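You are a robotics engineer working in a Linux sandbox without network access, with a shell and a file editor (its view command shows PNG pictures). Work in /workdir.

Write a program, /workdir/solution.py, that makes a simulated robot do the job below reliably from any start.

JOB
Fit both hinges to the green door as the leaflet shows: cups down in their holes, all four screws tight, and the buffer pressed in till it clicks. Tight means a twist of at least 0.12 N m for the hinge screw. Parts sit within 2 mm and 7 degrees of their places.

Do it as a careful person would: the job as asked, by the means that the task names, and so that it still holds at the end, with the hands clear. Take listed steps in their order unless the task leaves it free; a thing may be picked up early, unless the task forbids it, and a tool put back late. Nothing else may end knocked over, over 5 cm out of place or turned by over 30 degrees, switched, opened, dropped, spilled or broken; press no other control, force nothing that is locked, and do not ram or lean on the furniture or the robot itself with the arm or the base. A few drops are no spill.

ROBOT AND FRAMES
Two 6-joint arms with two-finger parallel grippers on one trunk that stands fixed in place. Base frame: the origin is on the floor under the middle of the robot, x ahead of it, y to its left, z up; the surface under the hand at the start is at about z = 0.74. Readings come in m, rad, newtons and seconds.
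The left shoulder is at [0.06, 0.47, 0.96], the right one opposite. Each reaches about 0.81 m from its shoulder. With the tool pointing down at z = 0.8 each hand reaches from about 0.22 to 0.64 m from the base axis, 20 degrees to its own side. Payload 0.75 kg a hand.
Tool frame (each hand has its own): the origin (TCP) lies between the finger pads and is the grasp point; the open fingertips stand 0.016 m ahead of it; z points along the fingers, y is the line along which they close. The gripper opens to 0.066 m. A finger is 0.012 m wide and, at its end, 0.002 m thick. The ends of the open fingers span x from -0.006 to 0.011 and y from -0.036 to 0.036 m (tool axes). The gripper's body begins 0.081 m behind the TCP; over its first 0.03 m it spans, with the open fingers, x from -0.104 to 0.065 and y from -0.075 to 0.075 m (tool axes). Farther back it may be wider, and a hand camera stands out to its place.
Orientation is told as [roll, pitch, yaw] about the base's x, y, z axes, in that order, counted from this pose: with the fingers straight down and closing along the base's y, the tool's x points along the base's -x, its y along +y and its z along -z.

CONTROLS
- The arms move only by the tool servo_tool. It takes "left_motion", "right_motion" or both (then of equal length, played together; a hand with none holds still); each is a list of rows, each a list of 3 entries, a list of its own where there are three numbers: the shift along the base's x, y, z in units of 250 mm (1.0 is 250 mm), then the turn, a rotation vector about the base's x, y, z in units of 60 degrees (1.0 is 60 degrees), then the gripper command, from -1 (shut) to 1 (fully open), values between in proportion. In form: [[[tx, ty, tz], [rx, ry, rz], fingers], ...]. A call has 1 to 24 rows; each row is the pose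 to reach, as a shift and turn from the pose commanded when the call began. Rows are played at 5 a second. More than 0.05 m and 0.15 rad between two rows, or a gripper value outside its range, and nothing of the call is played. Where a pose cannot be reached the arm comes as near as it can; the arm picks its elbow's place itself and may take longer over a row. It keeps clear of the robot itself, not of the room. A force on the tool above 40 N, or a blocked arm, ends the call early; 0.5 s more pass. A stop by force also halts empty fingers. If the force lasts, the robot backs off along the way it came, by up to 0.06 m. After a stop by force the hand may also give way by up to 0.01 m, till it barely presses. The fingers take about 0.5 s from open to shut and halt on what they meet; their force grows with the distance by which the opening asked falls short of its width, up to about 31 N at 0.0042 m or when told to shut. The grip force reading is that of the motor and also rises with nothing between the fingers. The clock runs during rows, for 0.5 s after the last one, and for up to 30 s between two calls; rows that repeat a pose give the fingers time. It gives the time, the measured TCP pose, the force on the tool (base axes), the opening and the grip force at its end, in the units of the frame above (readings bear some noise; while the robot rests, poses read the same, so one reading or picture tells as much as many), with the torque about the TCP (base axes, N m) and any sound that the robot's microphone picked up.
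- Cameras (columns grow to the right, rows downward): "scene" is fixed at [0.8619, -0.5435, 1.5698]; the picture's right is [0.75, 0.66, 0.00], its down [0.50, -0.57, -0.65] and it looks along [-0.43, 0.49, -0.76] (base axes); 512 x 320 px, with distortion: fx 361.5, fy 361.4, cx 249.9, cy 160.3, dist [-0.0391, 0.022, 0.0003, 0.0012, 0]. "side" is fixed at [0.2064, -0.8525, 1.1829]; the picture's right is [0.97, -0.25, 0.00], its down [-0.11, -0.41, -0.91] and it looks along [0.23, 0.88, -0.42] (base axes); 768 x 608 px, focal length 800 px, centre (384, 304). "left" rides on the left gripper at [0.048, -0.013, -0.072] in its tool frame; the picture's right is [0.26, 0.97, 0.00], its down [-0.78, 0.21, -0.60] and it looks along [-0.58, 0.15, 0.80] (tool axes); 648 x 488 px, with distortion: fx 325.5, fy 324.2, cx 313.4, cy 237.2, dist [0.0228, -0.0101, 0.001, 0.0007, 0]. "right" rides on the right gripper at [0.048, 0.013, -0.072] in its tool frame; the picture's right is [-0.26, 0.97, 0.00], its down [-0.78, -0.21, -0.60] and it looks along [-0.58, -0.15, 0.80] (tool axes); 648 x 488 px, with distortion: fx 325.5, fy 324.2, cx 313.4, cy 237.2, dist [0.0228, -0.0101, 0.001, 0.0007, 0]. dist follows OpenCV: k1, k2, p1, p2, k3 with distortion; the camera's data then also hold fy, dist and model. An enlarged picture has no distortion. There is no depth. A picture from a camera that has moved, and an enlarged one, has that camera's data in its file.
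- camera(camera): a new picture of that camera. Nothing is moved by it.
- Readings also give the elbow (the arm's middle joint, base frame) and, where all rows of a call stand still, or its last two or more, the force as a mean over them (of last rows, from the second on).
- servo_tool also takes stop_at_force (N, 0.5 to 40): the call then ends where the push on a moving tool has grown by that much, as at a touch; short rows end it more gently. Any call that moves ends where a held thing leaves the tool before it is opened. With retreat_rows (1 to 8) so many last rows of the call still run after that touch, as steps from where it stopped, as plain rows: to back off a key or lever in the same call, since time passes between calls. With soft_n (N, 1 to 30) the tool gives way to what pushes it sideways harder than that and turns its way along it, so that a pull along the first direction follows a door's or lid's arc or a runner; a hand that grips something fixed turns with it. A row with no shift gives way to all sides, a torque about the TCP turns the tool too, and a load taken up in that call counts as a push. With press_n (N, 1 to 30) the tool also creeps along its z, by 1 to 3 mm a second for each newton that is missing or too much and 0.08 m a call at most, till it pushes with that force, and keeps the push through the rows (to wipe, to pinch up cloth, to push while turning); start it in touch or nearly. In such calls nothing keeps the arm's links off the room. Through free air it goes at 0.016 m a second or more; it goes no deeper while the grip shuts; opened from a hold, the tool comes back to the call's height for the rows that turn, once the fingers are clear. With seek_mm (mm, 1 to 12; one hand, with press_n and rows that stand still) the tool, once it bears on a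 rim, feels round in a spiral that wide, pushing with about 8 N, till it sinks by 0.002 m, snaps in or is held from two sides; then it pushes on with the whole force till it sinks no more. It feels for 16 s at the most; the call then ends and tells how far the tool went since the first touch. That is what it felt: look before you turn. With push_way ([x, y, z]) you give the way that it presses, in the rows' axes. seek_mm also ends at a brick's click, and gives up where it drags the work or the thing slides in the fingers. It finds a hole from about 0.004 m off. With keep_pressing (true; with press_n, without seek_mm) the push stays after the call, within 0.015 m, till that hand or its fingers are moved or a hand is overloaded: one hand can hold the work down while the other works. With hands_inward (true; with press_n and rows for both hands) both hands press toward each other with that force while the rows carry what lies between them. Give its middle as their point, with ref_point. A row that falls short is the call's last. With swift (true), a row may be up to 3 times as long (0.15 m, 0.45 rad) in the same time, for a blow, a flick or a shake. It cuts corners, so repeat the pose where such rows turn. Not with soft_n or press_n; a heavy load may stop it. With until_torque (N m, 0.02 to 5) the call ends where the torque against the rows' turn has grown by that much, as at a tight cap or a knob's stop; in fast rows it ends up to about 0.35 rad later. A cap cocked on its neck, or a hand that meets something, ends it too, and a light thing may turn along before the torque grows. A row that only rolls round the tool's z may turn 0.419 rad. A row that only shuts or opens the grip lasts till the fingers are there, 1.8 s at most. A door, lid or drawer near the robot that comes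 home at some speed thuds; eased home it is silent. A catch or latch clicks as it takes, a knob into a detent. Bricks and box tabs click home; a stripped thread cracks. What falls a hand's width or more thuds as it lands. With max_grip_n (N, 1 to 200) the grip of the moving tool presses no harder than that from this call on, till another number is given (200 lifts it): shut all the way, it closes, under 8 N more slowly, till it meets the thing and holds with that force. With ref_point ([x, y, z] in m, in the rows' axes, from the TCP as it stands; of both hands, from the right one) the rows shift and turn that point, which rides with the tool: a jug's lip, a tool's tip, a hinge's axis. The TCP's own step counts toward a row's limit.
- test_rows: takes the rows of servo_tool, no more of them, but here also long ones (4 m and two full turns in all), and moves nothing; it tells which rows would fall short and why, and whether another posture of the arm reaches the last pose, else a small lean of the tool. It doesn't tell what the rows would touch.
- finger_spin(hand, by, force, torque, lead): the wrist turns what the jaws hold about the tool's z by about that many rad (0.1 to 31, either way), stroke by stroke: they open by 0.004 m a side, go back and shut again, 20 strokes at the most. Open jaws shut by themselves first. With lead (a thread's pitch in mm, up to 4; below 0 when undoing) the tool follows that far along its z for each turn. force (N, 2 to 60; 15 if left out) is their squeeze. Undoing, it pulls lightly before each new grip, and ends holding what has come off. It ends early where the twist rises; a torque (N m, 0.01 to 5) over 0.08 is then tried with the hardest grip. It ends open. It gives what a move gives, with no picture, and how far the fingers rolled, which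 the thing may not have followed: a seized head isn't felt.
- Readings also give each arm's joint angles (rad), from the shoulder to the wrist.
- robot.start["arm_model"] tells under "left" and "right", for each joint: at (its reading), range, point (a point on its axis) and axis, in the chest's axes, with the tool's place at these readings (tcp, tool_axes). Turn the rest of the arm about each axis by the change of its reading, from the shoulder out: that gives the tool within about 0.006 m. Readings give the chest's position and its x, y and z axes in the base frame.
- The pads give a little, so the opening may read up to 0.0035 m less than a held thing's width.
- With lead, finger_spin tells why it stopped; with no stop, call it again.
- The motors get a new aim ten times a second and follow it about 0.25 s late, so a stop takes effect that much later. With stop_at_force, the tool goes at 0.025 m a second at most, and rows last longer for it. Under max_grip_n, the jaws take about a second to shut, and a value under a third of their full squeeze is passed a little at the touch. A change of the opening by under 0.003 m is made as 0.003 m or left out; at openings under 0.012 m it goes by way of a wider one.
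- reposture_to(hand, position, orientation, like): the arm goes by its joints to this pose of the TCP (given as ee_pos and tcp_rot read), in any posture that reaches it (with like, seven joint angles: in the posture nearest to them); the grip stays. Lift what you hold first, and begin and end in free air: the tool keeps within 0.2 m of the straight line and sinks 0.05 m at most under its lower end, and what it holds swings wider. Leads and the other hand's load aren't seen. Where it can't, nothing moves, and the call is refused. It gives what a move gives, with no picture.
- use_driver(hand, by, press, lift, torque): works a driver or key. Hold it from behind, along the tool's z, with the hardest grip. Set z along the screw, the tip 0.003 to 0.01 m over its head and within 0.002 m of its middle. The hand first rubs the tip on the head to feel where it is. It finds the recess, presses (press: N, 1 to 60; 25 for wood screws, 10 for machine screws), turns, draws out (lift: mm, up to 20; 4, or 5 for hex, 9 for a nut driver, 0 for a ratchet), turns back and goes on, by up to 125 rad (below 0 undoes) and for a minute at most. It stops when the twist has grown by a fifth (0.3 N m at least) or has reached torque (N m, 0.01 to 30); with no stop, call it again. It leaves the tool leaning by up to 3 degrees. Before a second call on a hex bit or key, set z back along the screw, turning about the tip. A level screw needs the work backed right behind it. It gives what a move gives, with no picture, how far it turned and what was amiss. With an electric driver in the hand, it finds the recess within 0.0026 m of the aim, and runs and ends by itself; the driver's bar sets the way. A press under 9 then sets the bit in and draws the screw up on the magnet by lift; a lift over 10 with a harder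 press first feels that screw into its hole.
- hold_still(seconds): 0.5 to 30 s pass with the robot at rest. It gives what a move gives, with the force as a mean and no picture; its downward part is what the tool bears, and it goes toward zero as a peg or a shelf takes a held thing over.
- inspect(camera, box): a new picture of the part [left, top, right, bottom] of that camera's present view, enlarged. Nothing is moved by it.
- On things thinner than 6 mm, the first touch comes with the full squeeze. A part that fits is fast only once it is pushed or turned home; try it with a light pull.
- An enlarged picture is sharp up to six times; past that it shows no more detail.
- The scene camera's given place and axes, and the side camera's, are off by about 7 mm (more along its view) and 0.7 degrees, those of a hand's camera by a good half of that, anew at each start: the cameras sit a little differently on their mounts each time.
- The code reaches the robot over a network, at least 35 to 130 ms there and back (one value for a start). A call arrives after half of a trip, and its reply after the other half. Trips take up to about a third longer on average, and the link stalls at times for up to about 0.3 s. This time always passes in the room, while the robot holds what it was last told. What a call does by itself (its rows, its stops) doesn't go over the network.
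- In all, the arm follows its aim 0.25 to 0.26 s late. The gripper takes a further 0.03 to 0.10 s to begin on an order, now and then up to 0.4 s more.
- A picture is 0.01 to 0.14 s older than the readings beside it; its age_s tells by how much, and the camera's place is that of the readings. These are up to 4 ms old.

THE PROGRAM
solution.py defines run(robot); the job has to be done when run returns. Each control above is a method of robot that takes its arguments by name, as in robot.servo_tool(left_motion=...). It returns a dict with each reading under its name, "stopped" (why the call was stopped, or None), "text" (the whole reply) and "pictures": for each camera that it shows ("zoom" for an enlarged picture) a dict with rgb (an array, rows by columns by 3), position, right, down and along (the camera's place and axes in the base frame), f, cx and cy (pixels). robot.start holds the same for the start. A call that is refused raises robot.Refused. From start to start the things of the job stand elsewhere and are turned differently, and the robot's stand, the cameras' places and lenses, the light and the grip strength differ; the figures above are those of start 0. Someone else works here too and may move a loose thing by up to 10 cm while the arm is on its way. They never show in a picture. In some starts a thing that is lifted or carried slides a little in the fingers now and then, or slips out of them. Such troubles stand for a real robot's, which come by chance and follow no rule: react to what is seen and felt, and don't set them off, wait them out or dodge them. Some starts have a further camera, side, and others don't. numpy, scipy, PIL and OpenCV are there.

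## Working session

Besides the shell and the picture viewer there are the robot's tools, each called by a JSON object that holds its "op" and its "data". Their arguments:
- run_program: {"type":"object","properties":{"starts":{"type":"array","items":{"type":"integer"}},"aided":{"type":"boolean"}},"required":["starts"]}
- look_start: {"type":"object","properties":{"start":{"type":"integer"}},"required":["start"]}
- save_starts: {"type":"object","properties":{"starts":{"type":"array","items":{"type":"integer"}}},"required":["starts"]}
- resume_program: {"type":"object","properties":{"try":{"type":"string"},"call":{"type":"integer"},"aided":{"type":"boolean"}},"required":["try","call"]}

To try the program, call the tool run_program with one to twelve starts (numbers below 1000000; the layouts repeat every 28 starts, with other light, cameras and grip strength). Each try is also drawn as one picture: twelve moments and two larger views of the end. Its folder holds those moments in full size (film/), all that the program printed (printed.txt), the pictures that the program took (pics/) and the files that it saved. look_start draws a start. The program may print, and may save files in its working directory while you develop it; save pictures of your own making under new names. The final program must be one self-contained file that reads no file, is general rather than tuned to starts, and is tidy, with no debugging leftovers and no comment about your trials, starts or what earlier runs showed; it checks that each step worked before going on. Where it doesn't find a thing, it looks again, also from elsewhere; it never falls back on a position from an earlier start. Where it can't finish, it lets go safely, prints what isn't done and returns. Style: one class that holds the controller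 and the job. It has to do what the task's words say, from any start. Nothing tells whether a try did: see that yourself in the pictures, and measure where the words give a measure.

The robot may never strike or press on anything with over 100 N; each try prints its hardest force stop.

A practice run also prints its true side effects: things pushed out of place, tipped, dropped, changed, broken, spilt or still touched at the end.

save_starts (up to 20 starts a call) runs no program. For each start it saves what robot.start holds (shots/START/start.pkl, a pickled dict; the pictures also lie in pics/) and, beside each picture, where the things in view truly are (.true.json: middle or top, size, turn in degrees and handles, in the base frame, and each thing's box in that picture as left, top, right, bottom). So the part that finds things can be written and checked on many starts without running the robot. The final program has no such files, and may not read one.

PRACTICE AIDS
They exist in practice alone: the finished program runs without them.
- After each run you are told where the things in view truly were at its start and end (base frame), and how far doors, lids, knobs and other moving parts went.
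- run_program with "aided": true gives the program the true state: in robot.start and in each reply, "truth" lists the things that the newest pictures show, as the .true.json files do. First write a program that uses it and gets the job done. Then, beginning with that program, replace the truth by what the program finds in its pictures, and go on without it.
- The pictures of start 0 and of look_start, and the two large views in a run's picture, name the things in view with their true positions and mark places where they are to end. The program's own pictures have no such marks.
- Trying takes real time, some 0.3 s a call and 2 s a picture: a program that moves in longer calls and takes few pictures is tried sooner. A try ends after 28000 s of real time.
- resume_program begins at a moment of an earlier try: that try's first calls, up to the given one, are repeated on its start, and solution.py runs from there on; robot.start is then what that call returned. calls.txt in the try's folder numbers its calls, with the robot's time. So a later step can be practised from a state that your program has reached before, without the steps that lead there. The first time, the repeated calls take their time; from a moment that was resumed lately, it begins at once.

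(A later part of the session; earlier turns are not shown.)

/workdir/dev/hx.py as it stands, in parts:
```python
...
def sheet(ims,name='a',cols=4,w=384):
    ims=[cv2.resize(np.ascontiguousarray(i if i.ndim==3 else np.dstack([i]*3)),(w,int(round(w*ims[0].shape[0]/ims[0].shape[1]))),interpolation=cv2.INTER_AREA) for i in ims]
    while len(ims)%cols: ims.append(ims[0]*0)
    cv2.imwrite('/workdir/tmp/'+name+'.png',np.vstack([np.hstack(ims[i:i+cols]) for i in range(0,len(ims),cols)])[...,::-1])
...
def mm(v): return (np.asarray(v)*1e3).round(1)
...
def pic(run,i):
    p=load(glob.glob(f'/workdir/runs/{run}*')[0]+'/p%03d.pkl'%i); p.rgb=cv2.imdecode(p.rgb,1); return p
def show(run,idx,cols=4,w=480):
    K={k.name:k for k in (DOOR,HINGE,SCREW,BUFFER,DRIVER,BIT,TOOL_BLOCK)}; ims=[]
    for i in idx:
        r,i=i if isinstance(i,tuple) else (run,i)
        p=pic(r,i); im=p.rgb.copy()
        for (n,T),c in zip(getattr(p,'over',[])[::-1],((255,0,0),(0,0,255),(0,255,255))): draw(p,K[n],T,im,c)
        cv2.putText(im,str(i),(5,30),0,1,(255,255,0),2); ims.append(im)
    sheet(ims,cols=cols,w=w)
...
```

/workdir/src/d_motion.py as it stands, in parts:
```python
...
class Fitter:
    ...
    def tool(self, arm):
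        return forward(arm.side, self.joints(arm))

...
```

```bash
cd /workdir/dev; python -c "
from hx import *
r='040_start0'
for i in range(14,30):
    p=pic(r,i); print(i,p.n,p.arm,None if p.point is None else mm(p.point).round(),end=' | ')
show(r,[18,19,20,21,153,154,155,158])
"; sed -n '80,85p' ../runs/040_start9/calls.txt
```

```text
14 46 left None | 15 50 left None | 16 52 left [410. 450. 757.] | 17 55 left [418. 432. 764.] | 18 58 left [715. 315. 757.] | 19 62 right [ 512. -422.  896.] | 20 64 right [ 512. -422.  896.] | 21 66 right [ 512. -422.  896.] | 22 69 right [ 512. -422.  896.] | 23 75 left None | 24 77 left None | 25 80 left None | 26 83 left None | 27 85 left None | 28 89 right None | 29 91 right None | 80 207.8 s servo_tool
81 209.2 s servo_tool
82 209.3 s inspect
83 211.8 s servo_tool
84 213.2 s servo_tool
85 216.0 s servo_tool
```

View /workdir/tmp/a.png

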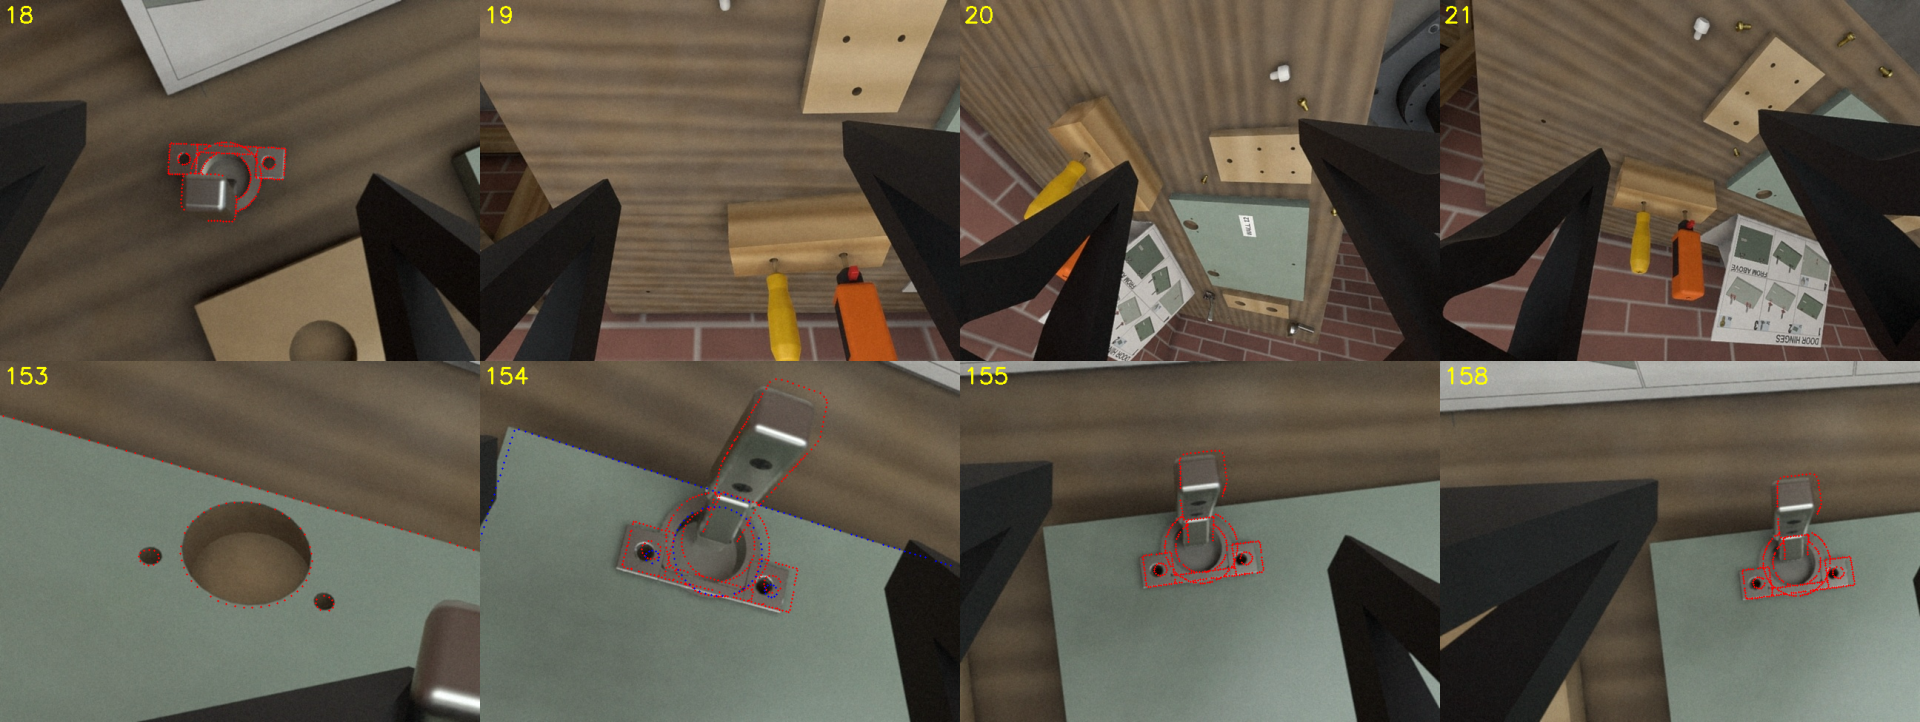

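```bash
cd /workdir/dev; ls ../runs/040_start9/film; python -c "
from hx import *
r='040_start9'
for i in range(24,28):
    p=pic(r,i); print(i,p.n,p.arm,None if p.point is None else mm(p.point).round(),mm(p.tool[:3,3]).round(),[(t['centre'],t['tilt']) for t in p.truth if t['name']=='concealed hinge'])
f=sorted(glob.glob('/workdir/runs/040_start9/film/*'))
ims=[cv2.imread(x)[...,::-1] for x in f[3:5]]+[pic(r,25).rgb,pic(r,26).rgb]
sheet([cv2.resize(i,(640,440)) for i in ims],cols=4,w=480)
"
```

```text
00_0s.png
01_30s.png
02_56s.png
03_94s.png
04_126s.png
05_164s.png
06_208s.png
07_272s.png
08_344s.png
09_456s.png
10_568s.png
11_703s.png
24 75 left [363. 286. 783.] [345. 288. 873.] [([0.367, 0.286, 0.783], 0), ([0.511, 0.436, 0.783], 0)]
25 82 left [360. 288. 810.] [348. 285. 844.] [([0.364, 0.287, 0.811], 1), ([0.511, 0.436, 0.783], 0)]
26 88 left [419. 221. 757.] [405. 225. 892.] [([0.401, 0.199, 0.009], 113), ([0.511, 0.436, 0.783], 0)]
27 89 left None [404. 225. 891.] [([0.401, 0.199, 0.009], 113), ([0.511, 0.436, 0.783], 0)]
```

View /workdir/tmp/a.png

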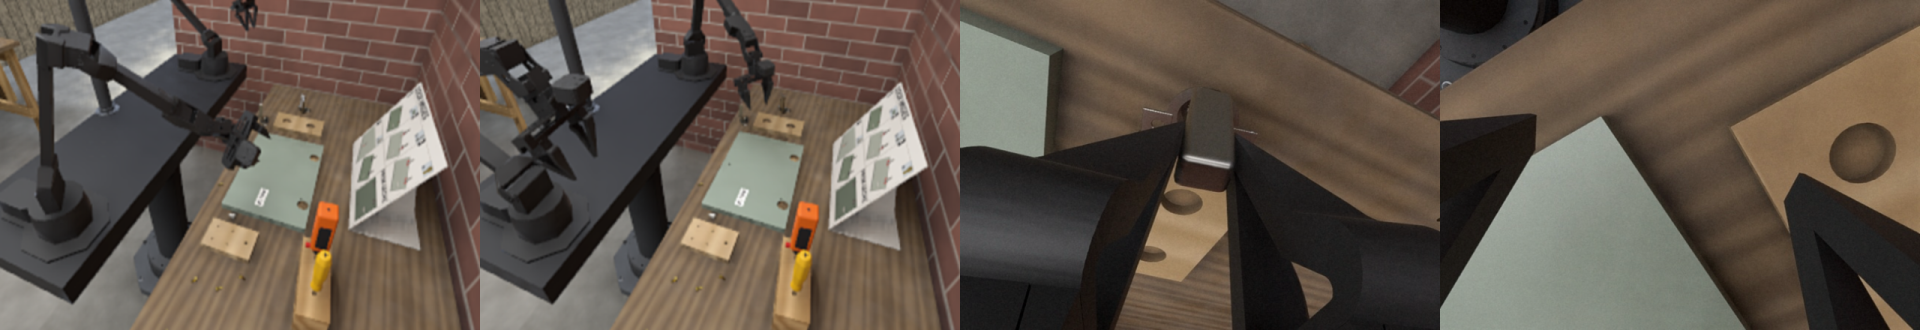

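```bash
cd /workdir; wc -l src/*.py dev/*.py
```

```text
   246 src/a_geometry.py
   231 src/b_shapes.py
   245 src/c_vision.py
   215 src/d_motion.py
   383 src/e_look.py
   216 src/f_handle.py
   323 src/g_job.py
    35 dev/arm.py
    97 dev/base.py
    77 dev/calib.py
    53 dev/door1.py
    14 dev/ed.py
    84 dev/edge.py
     6 dev/exp.py
    27 dev/fitd.py
    25 dev/fith.py
    11 dev/fk.py
    17 dev/fr1.py
   129 dev/hx.py
    14 dev/kin1.py
    34 dev/kin2.py
    20 dev/meas.py
    86 dev/plan.py
     7 dev/plot.py
    62 dev/rig.py
    74 dev/see.py
  1859 dev/sol.py
    20 dev/t1.py
    17 dev/t2.py
    30 dev/t3.py
    12 dev/t4.py
    11 dev/t5.py
    11 dev/t6.py
  4691 total
```

```bash
cd /workdir; cat src/a_geometry.py src/b_shapes.py
```

```text
"""Fit two concealed hinges, their four screws and a buffer to the green door.

The hand cameras find everything by matching shapes, and the door serves as the target on
which both arms are calibrated.  Whatever one grip cannot bring to its place is laid down on
the door and taken again, by either arm.  Screws are stood in their pilot holes with the
fingers and run in with the electric driver, which starts when it is pushed.

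Poses are 4 x 4 matrices in the base frame, lengths are in metres, shapes are drawn in mm.
"""
from collections import Counter
from contextlib import suppress
from types import SimpleNamespace as Record

import cv2
import numpy as np
from numpy.linalg import inv, norm
from scipy.ndimage import distance_transform_edt
from scipy.optimize import least_squares
from scipy.spatial import ConvexHull
from scipy.spatial.transform import Rotation

MM, DEG = 1e-3, np.pi / 180
UP = np.array([0.0, 0.0, 1.0])
TABLE = 0.74


# ---------------------------------------------------------------------------------- geometry

def shift(*offset):
    pose = np.eye(4)
    pose[:3, 3] = np.hstack(offset)
    return pose


def turn(*vector):
    pose = np.eye(4)
    pose[:3, :3] = cv2.Rodrigues(np.hstack(vector).astype(float))[0]
    return pose


def rx(angle):
    return turn(angle, 0, 0)


def ry(angle):
    return turn(0, angle, 0)


def rz(angle):
    return turn(0, 0, angle)


def twist(x):
    """Pose from a rotation vector and a shift."""
    return shift(x[3:]) @ turn(x[:3])


def untwist(pose):
    return np.r_[Rotation.from_matrix(pose[:3, :3]).as_rotvec(), pose[:3, 3]]


def carry(pose, points):
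    return np.asarray(points, float) @ pose[:3, :3].T + pose[:3, 3]


def offset(a, b, point=(0, 0, 0)):
    """Shift of a riding point, then turn, in base axes, that lead from pose a to pose b."""
    return np.r_[carry(b, point) - carry(a, point), untwist(b @ inv(a))[:3]]


def heading(pose):
    return np.arctan2(pose[1, 0], pose[0, 0])


def circle(count):
    return np.arange(count) * 2 * np.pi / count


def box_distance(points, pose, half):
    d = abs((points - pose[:3, 3]) @ pose[:3, :3]) - half
    return norm(np.maximum(d, 0), axis=-1) + np.minimum(d.max(-1), 0)


# -------------------------------------------------------------------------------------- arms

SIDES = {"left": 1, "right": -1}
SHOULDER = np.array([0.06, 0.47, 0.96])
ELBOW, FOREARM, HAND = np.array([0.05955, 0.0, 0.3]), 0.3, 0.1997
ELBOW_SET = np.arctan2(ELBOW[0], ELBOW[2])
LOWEST = np.array([-3.054, -1.815, 0.035, -3.054, -1.8326, -3.054])
HIGHEST = np.array([3.054, 1.2217, 3.1067, 3.054, 2.199, 3.054])
JOINT_AXES = (2, 1, 1, 2, 1, 2)
MASSES = ((0.8, (0.02, 0, 0.2)), (0.32, (0, 0, 0.1)), (0.41, (0, 0, 0.05)),
          (0.12, (0, 0, 0.05)), (0.6, (-0.015, 0, -0.095)))
GIVE = np.array([3, 3.05, 2.8, 5, 5, 5]) * 1e-3          # rad per N m at each joint
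PARKED = np.array([0.1, -0.9, 2.3, 0.0, 1.3, 0.0])
DOWN = ry(np.pi)                                         # the tool with its fingers down
CAMERA = {"left": twist([-0.5439, -0.4187, 1.2643, 0.04828, -0.01277, -0.07266]),
          "right": twist([-0.4485, -0.5827, 1.7593, 0.04824, 0.01277, -0.07203])}
OPEN, PAD = 0.066, 0.0035                                # widest opening; pads' middle in x
BODY = [(shift(-0.03, 0, 0.805), np.array([0.22, 0.66, 0.035]))] + [
    (shift(0.06, y, 0.9), np.array([0.08, 0.08, 0.1])) for y in (-0.47, 0.47)]


def senses(side):
    return np.array([-side, 1, 1, -side, 1, -side])


def frames(side, joints):
    """Poses of the six links for any stack of joint angles; the last one is the tool."""
    angles = np.asarray(joints) * senses(side)
    origins = (SHOULDER * [1, side, 1], 0 * UP, ELBOW, 0.2 * UP, 0.1 * UP, HAND * UP)
    pose, poses = np.eye(4), []
    for j, (axis, origin) in enumerate(zip(JOINT_AXES, origins)):
        link = np.tile(shift(origin), angles.shape[:-1] + (1, 1))
        a, b = (axis + 1) % 3, (axis + 2) % 3
        link[..., a, a] = link[..., b, b] = np.cos(angles[..., j])
        link[..., b, a] = np.sin(angles[..., j])
        link[..., a, b] = -link[..., b, a]
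        pose = pose @ link
        poses.append(pose)
    return poses


def forward(side, joints):
    return frames(side, joints)[-1]


def jacobian(side, joints, point=(0, 0, 0), link=5):
    poses = np.array(frames(side, joints))
    axes = poses[range(6), :3, JOINT_AXES] * senses(side)[:, None]
    axes[link + 1:] = 0
    return np.hstack([np.cross(axes, carry(poses[link], point) - poses[:, :3, 3]), axes]).T


def gravity(side, joints, load):
    """Torque of the arm's own weight and its load about each joint."""
    masses = [*enumerate(MASSES, 1), (5, (load, (0, 0, 0)))]
    return sum(-9.81 * m * jacobian(side, joints, at, link)[2] for link, (m, at) in masses)


def nearest(side, tool, joints):
    """Joint angles for a tool pose close to the given ones."""
    for _ in range(6):
        jac = jacobian(side, joints)
        error = offset(forward(side, joints), tool)
        joints = joints + np.linalg.solve(jac.T @ jac + 1e-6 * np.eye(6), jac.T @ error)
    return joints


def inverse(side, tools):
    """Both wrist postures for a stack of tool poses, and how awkward each one is."""
    x, y, z = np.moveaxis(tools[..., :3, 3] - HAND * tools[..., :3, 2] - SHOULDER * [1, side, 1], -1, 0)
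    upper, waist = norm(ELBOW), np.arctan2(y, x)
    bend = np.arccos(np.clip((x * x + y * y + z * z - upper ** 2 - FOREARM ** 2) / (2 * upper * FOREARM), -1, 1))
    lift = np.arctan2(np.hypot(x, y), z) - np.arctan2(FOREARM * np.sin(bend), upper + FOREARM * np.cos(bend))
    c, s, cp, sp = np.cos(waist), np.sin(waist), np.cos(lift + bend), np.sin(lift + bend)
    forearm = np.stack([c * cp, s * cp, -sp, -s, c, 0 * c, c * sp, s * sp, cp], -1).reshape(x.shape + (3, 3))
    m = forearm @ tools[..., :3, :3]
    joints = np.array([np.stack([waist, lift - ELBOW_SET, bend + ELBOW_SET,
                                 np.arctan2(k * m[..., 1, 2], k * m[..., 0, 2]),
                                 k * np.arccos(np.clip(m[..., 2, 2], -1, 1)),
                                 np.arctan2(k * m[..., 2, 1], -k * m[..., 2, 0])], -1)
                       for k in (1, -1)]) * senses(side)
    room = np.minimum(joints - LOWEST, HIGHEST - joints)[..., [0, 1, 3, 4, 5]].min(-1)
    strain = (shortfall(bend, 1.0, 0.4) * 2 + shortfall(np.pi - bend, 0.9, 0.5)
              + shortfall(room, 0.4, 0.14) + shortfall(abs(joints[..., 4]), 0.5, 0.22))
    return joints, strain


def shortfall(value, easy, least):
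    """Cost that is zero above easy, one at least and infinite below it."""
    return np.where(value < least, np.inf, (np.maximum(easy - value, 0) / (easy - least)) ** 2)


def hand_balls(opening):
    """Spheres (x, y, z, radius) in the tool frame that cover the fingers, gripper and camera."""
    balls = [[tip + (root - tip) * f, s * (opening / 2 + 0.001 + 0.016 * f), 0.015 - 0.069 * f, 0.0002 + 0.0145 * f]
             for s in (1, -1) for tip, root in ((-0.001, -0.02), (0.008, 0.021))
             for f in (0, 0.07, 0.15, 0.25, 0.38, 0.52, 0.68, 0.85, 1)]
    balls += [[x, s * (opening / 2 + 0.017), -0.069, 0.019] for x in (-0.01, 0.01) for s in (1, -1)]
    balls += [[x, y, -0.09, 0.023] for x in (-0.007, 0.007) for y in np.linspace(-0.064, 0.064, 8)]
    balls += [[0.052, y, -0.086, 0.021] for y in (-0.013, 0.013)]
    balls += [[x, y, z, 0.024] for x, z in ((-0.098, -0.117), (-0.076, -0.128), (-0.052, -0.128))
              for y in (-0.01, 0.01)]
    return np.array(balls + [[-0.008, 0, -0.118, 0.035], [0, 0, -0.155, 0.037], [0, 0, -0.195, 0.039]])


def spread(poses, balls):
    return balls[:, :3] @ np.swapaxes(poses[..., :3, :3], -1, -2) + poses[..., None, :3, 3]


def clearance(side, joints, balls, boxes):
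    """Least distance of hand and forearm from the table and the boxes, for each posture."""
    poses = frames(side, joints)
    forearm = np.array([[0, 0, z, 0.036] for z in np.arange(0.04, 0.29, 0.04)])
    points = np.concatenate([spread(poses[5], balls), spread(poses[2], forearm)], -2)
    radii = np.r_[balls[:, 3], forearm[:, 3]]
    distance = points[..., 2] - TABLE
    for pose, half in BODY + boxes:
        close = ((points - pose[:3, 3]) ** 2).sum(-1) < (norm(half) + 0.08) ** 2
        distance[close] = np.minimum(distance[close], box_distance(points[close], pose, half))
    return (distance - radii).min(-1)


def between(a, b, step):
    return a + (b - a) * np.linspace(0, 1, int(abs(b - a).max() / step) + 2)[1:, None]


def route(start, goal, room, rng, margin=0.025):
    """Corners of a free path in joint space, found with two random trees, or None."""
    ends = np.array([start, goal])
    tight = room(ends) - 0.002

    def free(a, b):
        joints = between(a, b, 0.03)
        needed = (tight + 0.06 * abs(joints[:, None] - ends).max(2)).min(1)
        return (room(joints) > np.minimum(needed, margin)).all()

    def branch(tree, i):
        return [] if i < 0 else branch(tree, tree[i][1]) + [tree[i][0]]

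    if free(start, goal):
        return [start, goal]
    trees = [[(start, -1)], [(goal, -1)]]
    for count in range(1200):
        scatter = rng.normal(0, 0.15 + count / 1000, 6) * [0.5, 1, 1, 1, 1, 1] - [0, 0.15, 0.1, 0, 0, 0]
        new = np.clip(start + (goal - start) * rng.random() + scatter, LOWEST + 0.15, HIGHEST - 0.15)
        new[2] = np.clip(new[2], 0.6, 2.75)
        for second, tree in enumerate(trees[::1 - 2 * (count % 2)]):
            i = np.argmin(norm([node - new for node, _ in tree], axis=1))
            step = new - tree[i][0]
            new = new if second else tree[i][0] + step * min(1, 0.6 / abs(step).max())
            if not free(tree[i][0], new):
                break
            tree.append((new, i))
        else:
            path = branch(trees[0], len(trees[0]) - 1) + branch(trees[1], len(trees[1]) - 1)[-2::-1]
            corners = [0]
            while corners[-1] < len(path) - 1:
                i = corners[-1]
                corners.append(next(j for j in range(len(path) - 1, i, -1) if j == i + 1 or free(path[i], path[j])))
            return [path[i] for i in corners]
    return None


# ------------------------------------------------------------------------------------ shapes

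def lathe(*profile, at=(0, 0), sides=24):
    """Corners of a body turned about z from (radius, height) pairs."""
    return MM * np.array([[at[0] + r * np.cos(a), at[1] + r * np.sin(a), z]
                          for r, z in profile for a in circle(sides)])


def cuboid(xs, ys, zs, rounding=0.0):
    corners = np.array([[x, y, z] for x in xs for y in ys for z in zs], float)
    bulge = np.vstack([np.eye(3), (1 - np.eye(3)) * 0.707]) - 1
    points = corners[:, None] + np.sign(corners - corners.mean(0))[:, None] * rounding * bulge
    return MM * np.unique(points.reshape(-1, 3), axis=0)


def pinches(frames, leans, opening, depth, flips=(1, -1), cost=0.0, fine=True, slant=0.0):
    """Grips across each frame's y, the fingers leaning from its -z toward its x.

    With flip 1 the camera rides on the side of the frame's z, with -1 on the other.  Only
    fine grips serve to put a thing in its final place.
    """
    return [Record(tool=frame @ ry(-lean * DEG) @ DOWN @ rz(np.pi * (flip * (lean or 1) > 0)) @ shift(-PAD, 0, -depth * MM),
                   point=np.array([PAD, 0, depth * MM]), opening=opening * MM, cost=cost + slant * abs(lean), fine=fine)
            for frame in frames for lean in leans for flip in flips]


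def any_way(middle, rest, opening, depth):
    """Rough grips from all sides on a small thing that lies on its side."""
    return pinches([shift(0, 0, middle * MM) @ inv(rest) @ rz(angle) for angle in circle(16)], (0, 20, 40, 55),
                   opening, depth, cost=1.0, fine=False)


def touches(opening):
    """Tool poses that rest the lowest edge of the fingertips on the origin."""
    ends = np.array([[x, side * (opening / 2 + 0.001), 0.016] for x in (-0.0015, 0.009) for side in (1, -1)])
    result = []
    for lean in both_ways(8, 16, 24, 32, 40) + [0]:
        for azimuth in circle(16):
            tool = rz(azimuth) @ ry(lean * DEG) @ DOWN
            heights = carry(tool, ends)[:, 2]
            point = ends[heights < heights.min() + 0.001].mean(0)
            result.append(Record(tool=tool @ shift(-point), point=point, cost=abs(lean) / 60))
    return result


def shape(name, look, parts, marks=(), spacing=1.5 * MM, middle=None, flat=False, **more):
    """A rigid thing made of convex parts, with outlines (marks) drawn on its faces.

    Its edges are kept as points with their direction and the normals of the two faces there.
    """
    rows, planes = [], []

    def add(a, b, first, second, outward, sharp):
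        count = max(1, round(norm(b - a) / spacing))
        along = (b - a) / norm(b - a)
        outward = outward - along * (outward @ along)
        rows.extend(np.r_[a + (b - a) * (i + 0.5) / count, along, first, second, outward / norm(outward), sharp]
                    for i in range(count))

    for part in parts:
        hull = ConvexHull(part)
        planes.append(np.unique(hull.equations.round(6), axis=0))
        for i, (corners, neighbours) in enumerate(zip(hull.simplices, hull.neighbors)):
            for k, j in enumerate(neighbours):
                first, second = hull.equations[[i, j], :3]
                a, b = part[np.delete(corners, k)]
                if j > i and first @ second < 0.9999:
                    add(a, b, first, second, a - part.mean(0), look != "brass" and first @ second < 0.5)
    for outline, normal in marks:
        for a, b in zip(outline, np.roll(outline, -1, 0)):
            add(a, b, normal, normal, outline.mean(0) - a, True)
    rows, corners = np.array(rows), np.vstack(parts)
    far = ((rows[:, :3] - rows[:, :3].mean(0)) ** 2).sum(1)
    hull = [rows[0, :3]]
    for _ in range(40):
        hull.append(rows[norm(rows[:, None, :3] - hull, axis=2).min(1).argmax(), :3])
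    return Record(name=name, look=look, flat=flat, spacing=spacing, parts=parts, marks=list(marks), planes=planes, corners=corners, hull=np.array(hull),
                  points=rows[:, :3], along=rows[:, 3:6], first=rows[:, 6:9], second=rows[:, 9:12],
                  outward=rows[:, 12:15], sharp=rows[:, 15] > 0, weights=0.5 + 0.5 * far / far.mean(),
                  middle=np.array(middle) * MM if middle else (corners.min(0) + corners.max(0)) / 2,
                  size=norm(np.ptp(corners, axis=0)),
                  boxes=[(shift((p.min(0) + p.max(0)) / 2), np.ptp(p, axis=0) / 2) for p in parts], **more)


def resting(kind, attitude, x, y, level):
    """Pose of a thing turned as given, its middle over x, y and its lowest point on a level."""
    middle = carry(attitude, kind.middle)
    return shift(x - middle[0], y - middle[1], level - carry(attitude, kind.corners)[:, 2].min()) @ attitude


def attitudes(*angles):
    """Attitudes from a tilt and a roll about the thing's own z, in degrees."""
    return [ry(tilt * DEG) @ rz(roll * DEG) for tilt, roll in angles]


def both_ways(*leans):
    return [sense * lean for lean in leans for sense in (1, -1)]


BOARD = 0.018                                             # thickness of the door and the flat blocks
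CUPS = [shift(0.107, y, 0) for y in (-0.1148, 0.1148)]    # in the door's frame: x to its hinge edge
EYES = [np.array([-0.0095, y, 0]) for y in (-0.024, 0.024)]   # screw holes in the hinge's frame
CUP_DEPTH, CUP_RADIUS = 0.0115, 0.0177
PILOTS = [cup @ shift(eye) for cup in CUPS for eye in EYES]
BUFFER_HOLE = shift(-0.105, 0, 0)
RECESS = np.array([0, 0, 0.015])                          # where the bit's tip bears in a screw
TIGHT, HOME = -0.0115, -0.0095                            # depth of the tips of a tight screw and the pressed buffer
BUFFER_TOP = np.array([0, 0, 0.02])
REACH = 0.685                                             # of a cup from the nearer shoulder, seen from above

DOOR = shape(
    "door", "green", [cuboid((-130, 130), (-198.5, 198.5), (-18, 0))],
    [(lathe((17.7, 0), sides=48) + cup[:3, 3], UP) for cup in CUPS]
    + [(lathe((2.6, 0), sides=12) + carry(cup, eye), UP) for cup in CUPS for eye in EYES]
    + [(lathe((4, 0), sides=16) + BUFFER_HOLE[:3, 3], UP)], spacing=2.5 * MM, flat=True, wells=[cup[:3, 3] for cup in CUPS])

HINGE = shape(
    "hinge", "any",
    [cuboid((11, 25.7), (-8.5, 8.5), (16.1, 74), 2.2),
     carry(shift(0.006, 0, 0) @ ry(20 * DEG), cuboid((-3.5, 3.5), (-6.8, 6.8), (0, 24))),
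     lathe((15.6, -11.5), (17.1, -10), (17.1, 0), sides=32), lathe((20.2, 0), (20.2, 1.5), sides=32),
     cuboid((-18.1, -0.8), (17, 32.8), (0, 1.5)), cuboid((-18.1, -0.8), (-32.8, -17), (0, 1.5)),
     cuboid((-18.1, -13.8), (-17, 17), (0, 1.5))],
    [(lathe((3.5, 1.5), sides=16) + eye, UP) for eye in EYES] + [(lathe((14.3, 1.5), sides=32), UP)],
    rests=attitudes((0, 0), (90, 0), (90, 47), (90, -47), (114, 180)), places={0: 1.5, 1: 0},
    leanings=attitudes(*((13, roll) for roll in range(0, 360, 60)), (60, 0), (75, 0), (70, 47), (70, -47), (109, 90), (109, -90)),
    spins=both_ways(0, 12), round=False, mass=0.08, widths=(0.011, 0.022), lift=0.035, back=0.05, wobble=0.07, reach=1.3, least=0.38,
    grips=pinches([shift(0.0184, 0, 0.058)], range(-85, 86, 10), 44, 7)
    + pinches([shift(0.0184, 0, 0.058)], both_ways(*range(35, 146, 10)), 44, 12, cost=0.3)
    + pinches([shift(0.0184, 0, 0.062) @ rz(90 * DEG)], range(-85, 86, 10), 44, 7, cost=0.4)
    + pinches([shift(0.0184, 0, 0.058) @ rz(roll * DEG) for roll in (43, -43)], range(35, 146, 10), 44, 11, fine=False))

SCREW = shape(
    "screw", "brass", [lathe((5.5, 13), (5.5, 15.8), (4.3, 17)), lathe((2.2, 0), (2.9, 0.9), (2.9, 13))],
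    spacing=0.7 * MM, rests=[ry(76.7 * DEG), ry(np.pi)], places={0: 0}, spins=range(0, 360, 15), round=True, mass=0, widths=(0.004, 0.022),
    leanings=[np.eye(4)], mouth=0.0011, wobble=0.2, reach=0.6, least=0.45, lift=0.025, back=0.035,
    grips=pinches([shift(0, 0, 0.0145)], range(32, 73, 5), 24, 13, (-1,), -0.6, slant=0.02)
    + pinches([shift(0, 0, 0.0145) @ rx(skew * DEG) for skew in both_ways(14)], range(32, 73, 5), 24, 13, (-1,), 0.2, slant=0.02)
    + any_way(9, ry(76.7 * DEG), 27, 13.5) + pinches([shift(0, 0, 0.0135)], (125, 140), 24, 13, fine=False))

BUFFER = shape(
    "buffer", "white", [lathe((8, 9.5), (8, 16.5), (5.8, 20)), lathe((3, 0), (4, 2), (4, 9.5))],
    spacing=0.9 * MM, rests=[ry(90 * DEG), ry(np.pi)], places={0: 0}, spins=range(0, 360, 15), round=True, mass=0, widths=(0.004, 0.022),
    leanings=[np.eye(4)], mouth=-0.0004, wobble=0.2, reach=0.6, least=0.45, lift=0.025, back=0.035,
    grips=pinches([shift(0, 0, 0.014)], range(35, 81, 5), 28, 12, (-1,), -0.6, slant=0.02)
    + any_way(11, ry(90 * DEG), 30, 12) + pinches([shift(0, 0, 0.014)], (125, 140), 28, 12, fine=False))

DRIVER = shape(
    "driver", "any",
    [cuboid((-21, 21), (-21, 21), (112.3, 220.4), 5.5), lathe((7.5, 86), (15, 100), (15, 112.3)),
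     cuboid((-31.3, 21), (-3.7, 3.7), (98, 106)), lathe((0.8, 0), (3.1, 6), (3.1, 86), sides=12)],
    [(MM * np.array([[-13.5, y, 125.4], [13.5, y, 125.4], [13.5, y, 190.5], [-13.5, y, 190.5]]),
      np.array([0, y / 21, 0])) for y in (-21, 21)],
    spacing=2 * MM, middle=(0, 0, 150), rests=[ry(90 * DEG), rx(90 * DEG), rx(-90 * DEG)], places={0: 0}, spins=both_ways(0, 12, 24), round=False, mass=0.37, widths=(0.037, 0.047),
    leanings=[], wobble=0.09, reach=2, least=0.42, lift=0.03, back=0.05,
    grips=[grip for spin, cost in ((0, 0), (90, 0.5)) for flip in (1, -1) for lean in (55, 65, 75, 85, 95, 110, 125) for grip in
           pinches([shift(0, 0, 0.15) @ rz(spin * DEG)], both_ways(lean), 66, 6, (flip,), cost + max(85 - lean, 0) / 25, flip == 1)])

BIT = shape("bit", "any", DRIVER.parts, spacing=0.8 * MM, flat=True)      # for close views of the driver's front
TOOL_BLOCK = shape("tool block", "tan", [cuboid((-35, 35), (-137, 53), (-6, 64)),
                                         lathe((16, 64), (16, 190), at=(0, -84), sides=8)],
                   [(lathe((5, 64)), UP)], spacing=2 * MM)
HINGE_BLOCK = shape("hinge block", "tan", [cuboid((-100, 100), (-55, 55), (0, 18))], spacing=4 * MM, flat=True, wells=[(-0.05, 0, 0), (0.05, 0, 0)])
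SCREW_BLOCK = shape("screw block", "tan", [cuboid((-70, 70), (-45, 45), (0, 18))], spacing=4 * MM, flat=True, wells=[])
LEAFLET = shape("leaflet", "white", [carry(ry(-61 * DEG), cuboid((0, 305), (-204, 204), (-4, 0))),
                                     cuboid((0, 170), (-204, 204), (0, 3))], spacing=6 * MM)
LEAFLET.boxes[0] = ry(-61 * DEG) @ shift(0.152, 0, -0.03), np.array([0.155, 0.205, 0.032])
TRIES = 7                                                 # for each step of the job
DRAW = 0.08                                               # lift that frees the driver from its block
REGRIP = 2.5                                              # cost of laying a thing down and taking it again
SURVEY = ((0.5, 0.0, -45, 15, 0), (0.62, 0.15, -30, 20, 1.5), (0.68, 0.38, -10, 20, -1.5), (0.45, 0.5, 20, 5, 0),
          (0.42, 0.22, -45, 5, 2.3))                      # for the left arm: x, y, azimuth, tilt, wrist roll
CLOSER = ((0.08, 0.1, 50, 0), (0.05, 0, 45, 2.4), (-0.06, 0.08, 30, -2.4))     # on the door: x, y, tilt, wrist roll
SPOTS = [(x, y) for x in (-0.09, -0.04, 0.02) for y in (-0.16, -0.11, -0.06, 0, 0.05, 0.11, 0.16)
         if norm([x + 0.105, y]) > 0.04 and (x < -0.05 or y > -0.08)]     # on the door, clear of holes and label


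def search(*radii):
    """Sideways offsets at which to feel for a hole: its middle a few times, then rings round it."""
    return [0 * UP] * 4 + [carry(rz(angle), [far, 0, 0]) for i, far in enumerate(radii) for angle in circle(6 + 4 * i)]


def overreach(door):
    """By how much a cup lies beyond the easy reach of the nearer arm."""
    cups = (door @ CUPS)[:, :2, 3]
    return norm(abs(cups) - SHOULDER[:2], axis=1).max() - REACH


def unseen(height):
    """Stands in for all that has not been seen yet, up to a height over the table."""
    return new(shape("unseen", "any", [cuboid((350, 1300), (-900, 900), (0, height / MM))], spacing=1), shift(0, 0, TABLE))


def new(kind, pose):
    """A thing; seat is its place in the door's frame once it is fitted."""
    return Record(kind=kind, pose=pose, seat=None, fast=False, lost=False, misses=0, score=0)


def canonical(kind, pose):
    """A round thing's pose, rolled so that its x points down as far as it can."""
    return pose @ rz(np.arctan2(-pose[2, 1], -pose[2, 0])) if kind.round else pose


def at_rest(kind, pose):
    """The pose turned exactly to the usual way of resting that it is close to, or None."""
    pose = canonical(kind, pose)
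    middle = carry(pose, kind.middle)
    for rest in kind.rests:
        tilt = np.cross(pose[:3, :3] @ rest[2, :3], UP)
        if norm(tilt) < kind.wobble and pose[2, :3] @ rest[2, :3] > 0:
            return shift(middle) @ turn(tilt) @ shift(-middle) @ pose
    return None


def rolled(pose, degrees=range(0, 360, 15)):
    return np.array([pose @ rz(angle * DEG) for angle in degrees])


def stances(thing):
    """Poses in which a thing may be gripped: one that stands turns into the closing fingers."""
    pose = canonical(thing.kind, thing.pose)
    spins = np.array(thing.kind.spins if abs(pose[2, 2]) > 0.95 else [0])
    return rolled(pose, spins), (not thing.kind.round) * abs(spins) / 30


def runs(kind, tools, lift):
    """For each tool pose at a thing: that pose, the pose drawn back, and the pose lifted."""
    return np.stack([shift(0, 0, 0.004) @ tools, shift(0, 0, 0.004) @ tools @ shift(0, 0, -kind.back),
                     shift(0, 0, lift) @ tools], -3)
```

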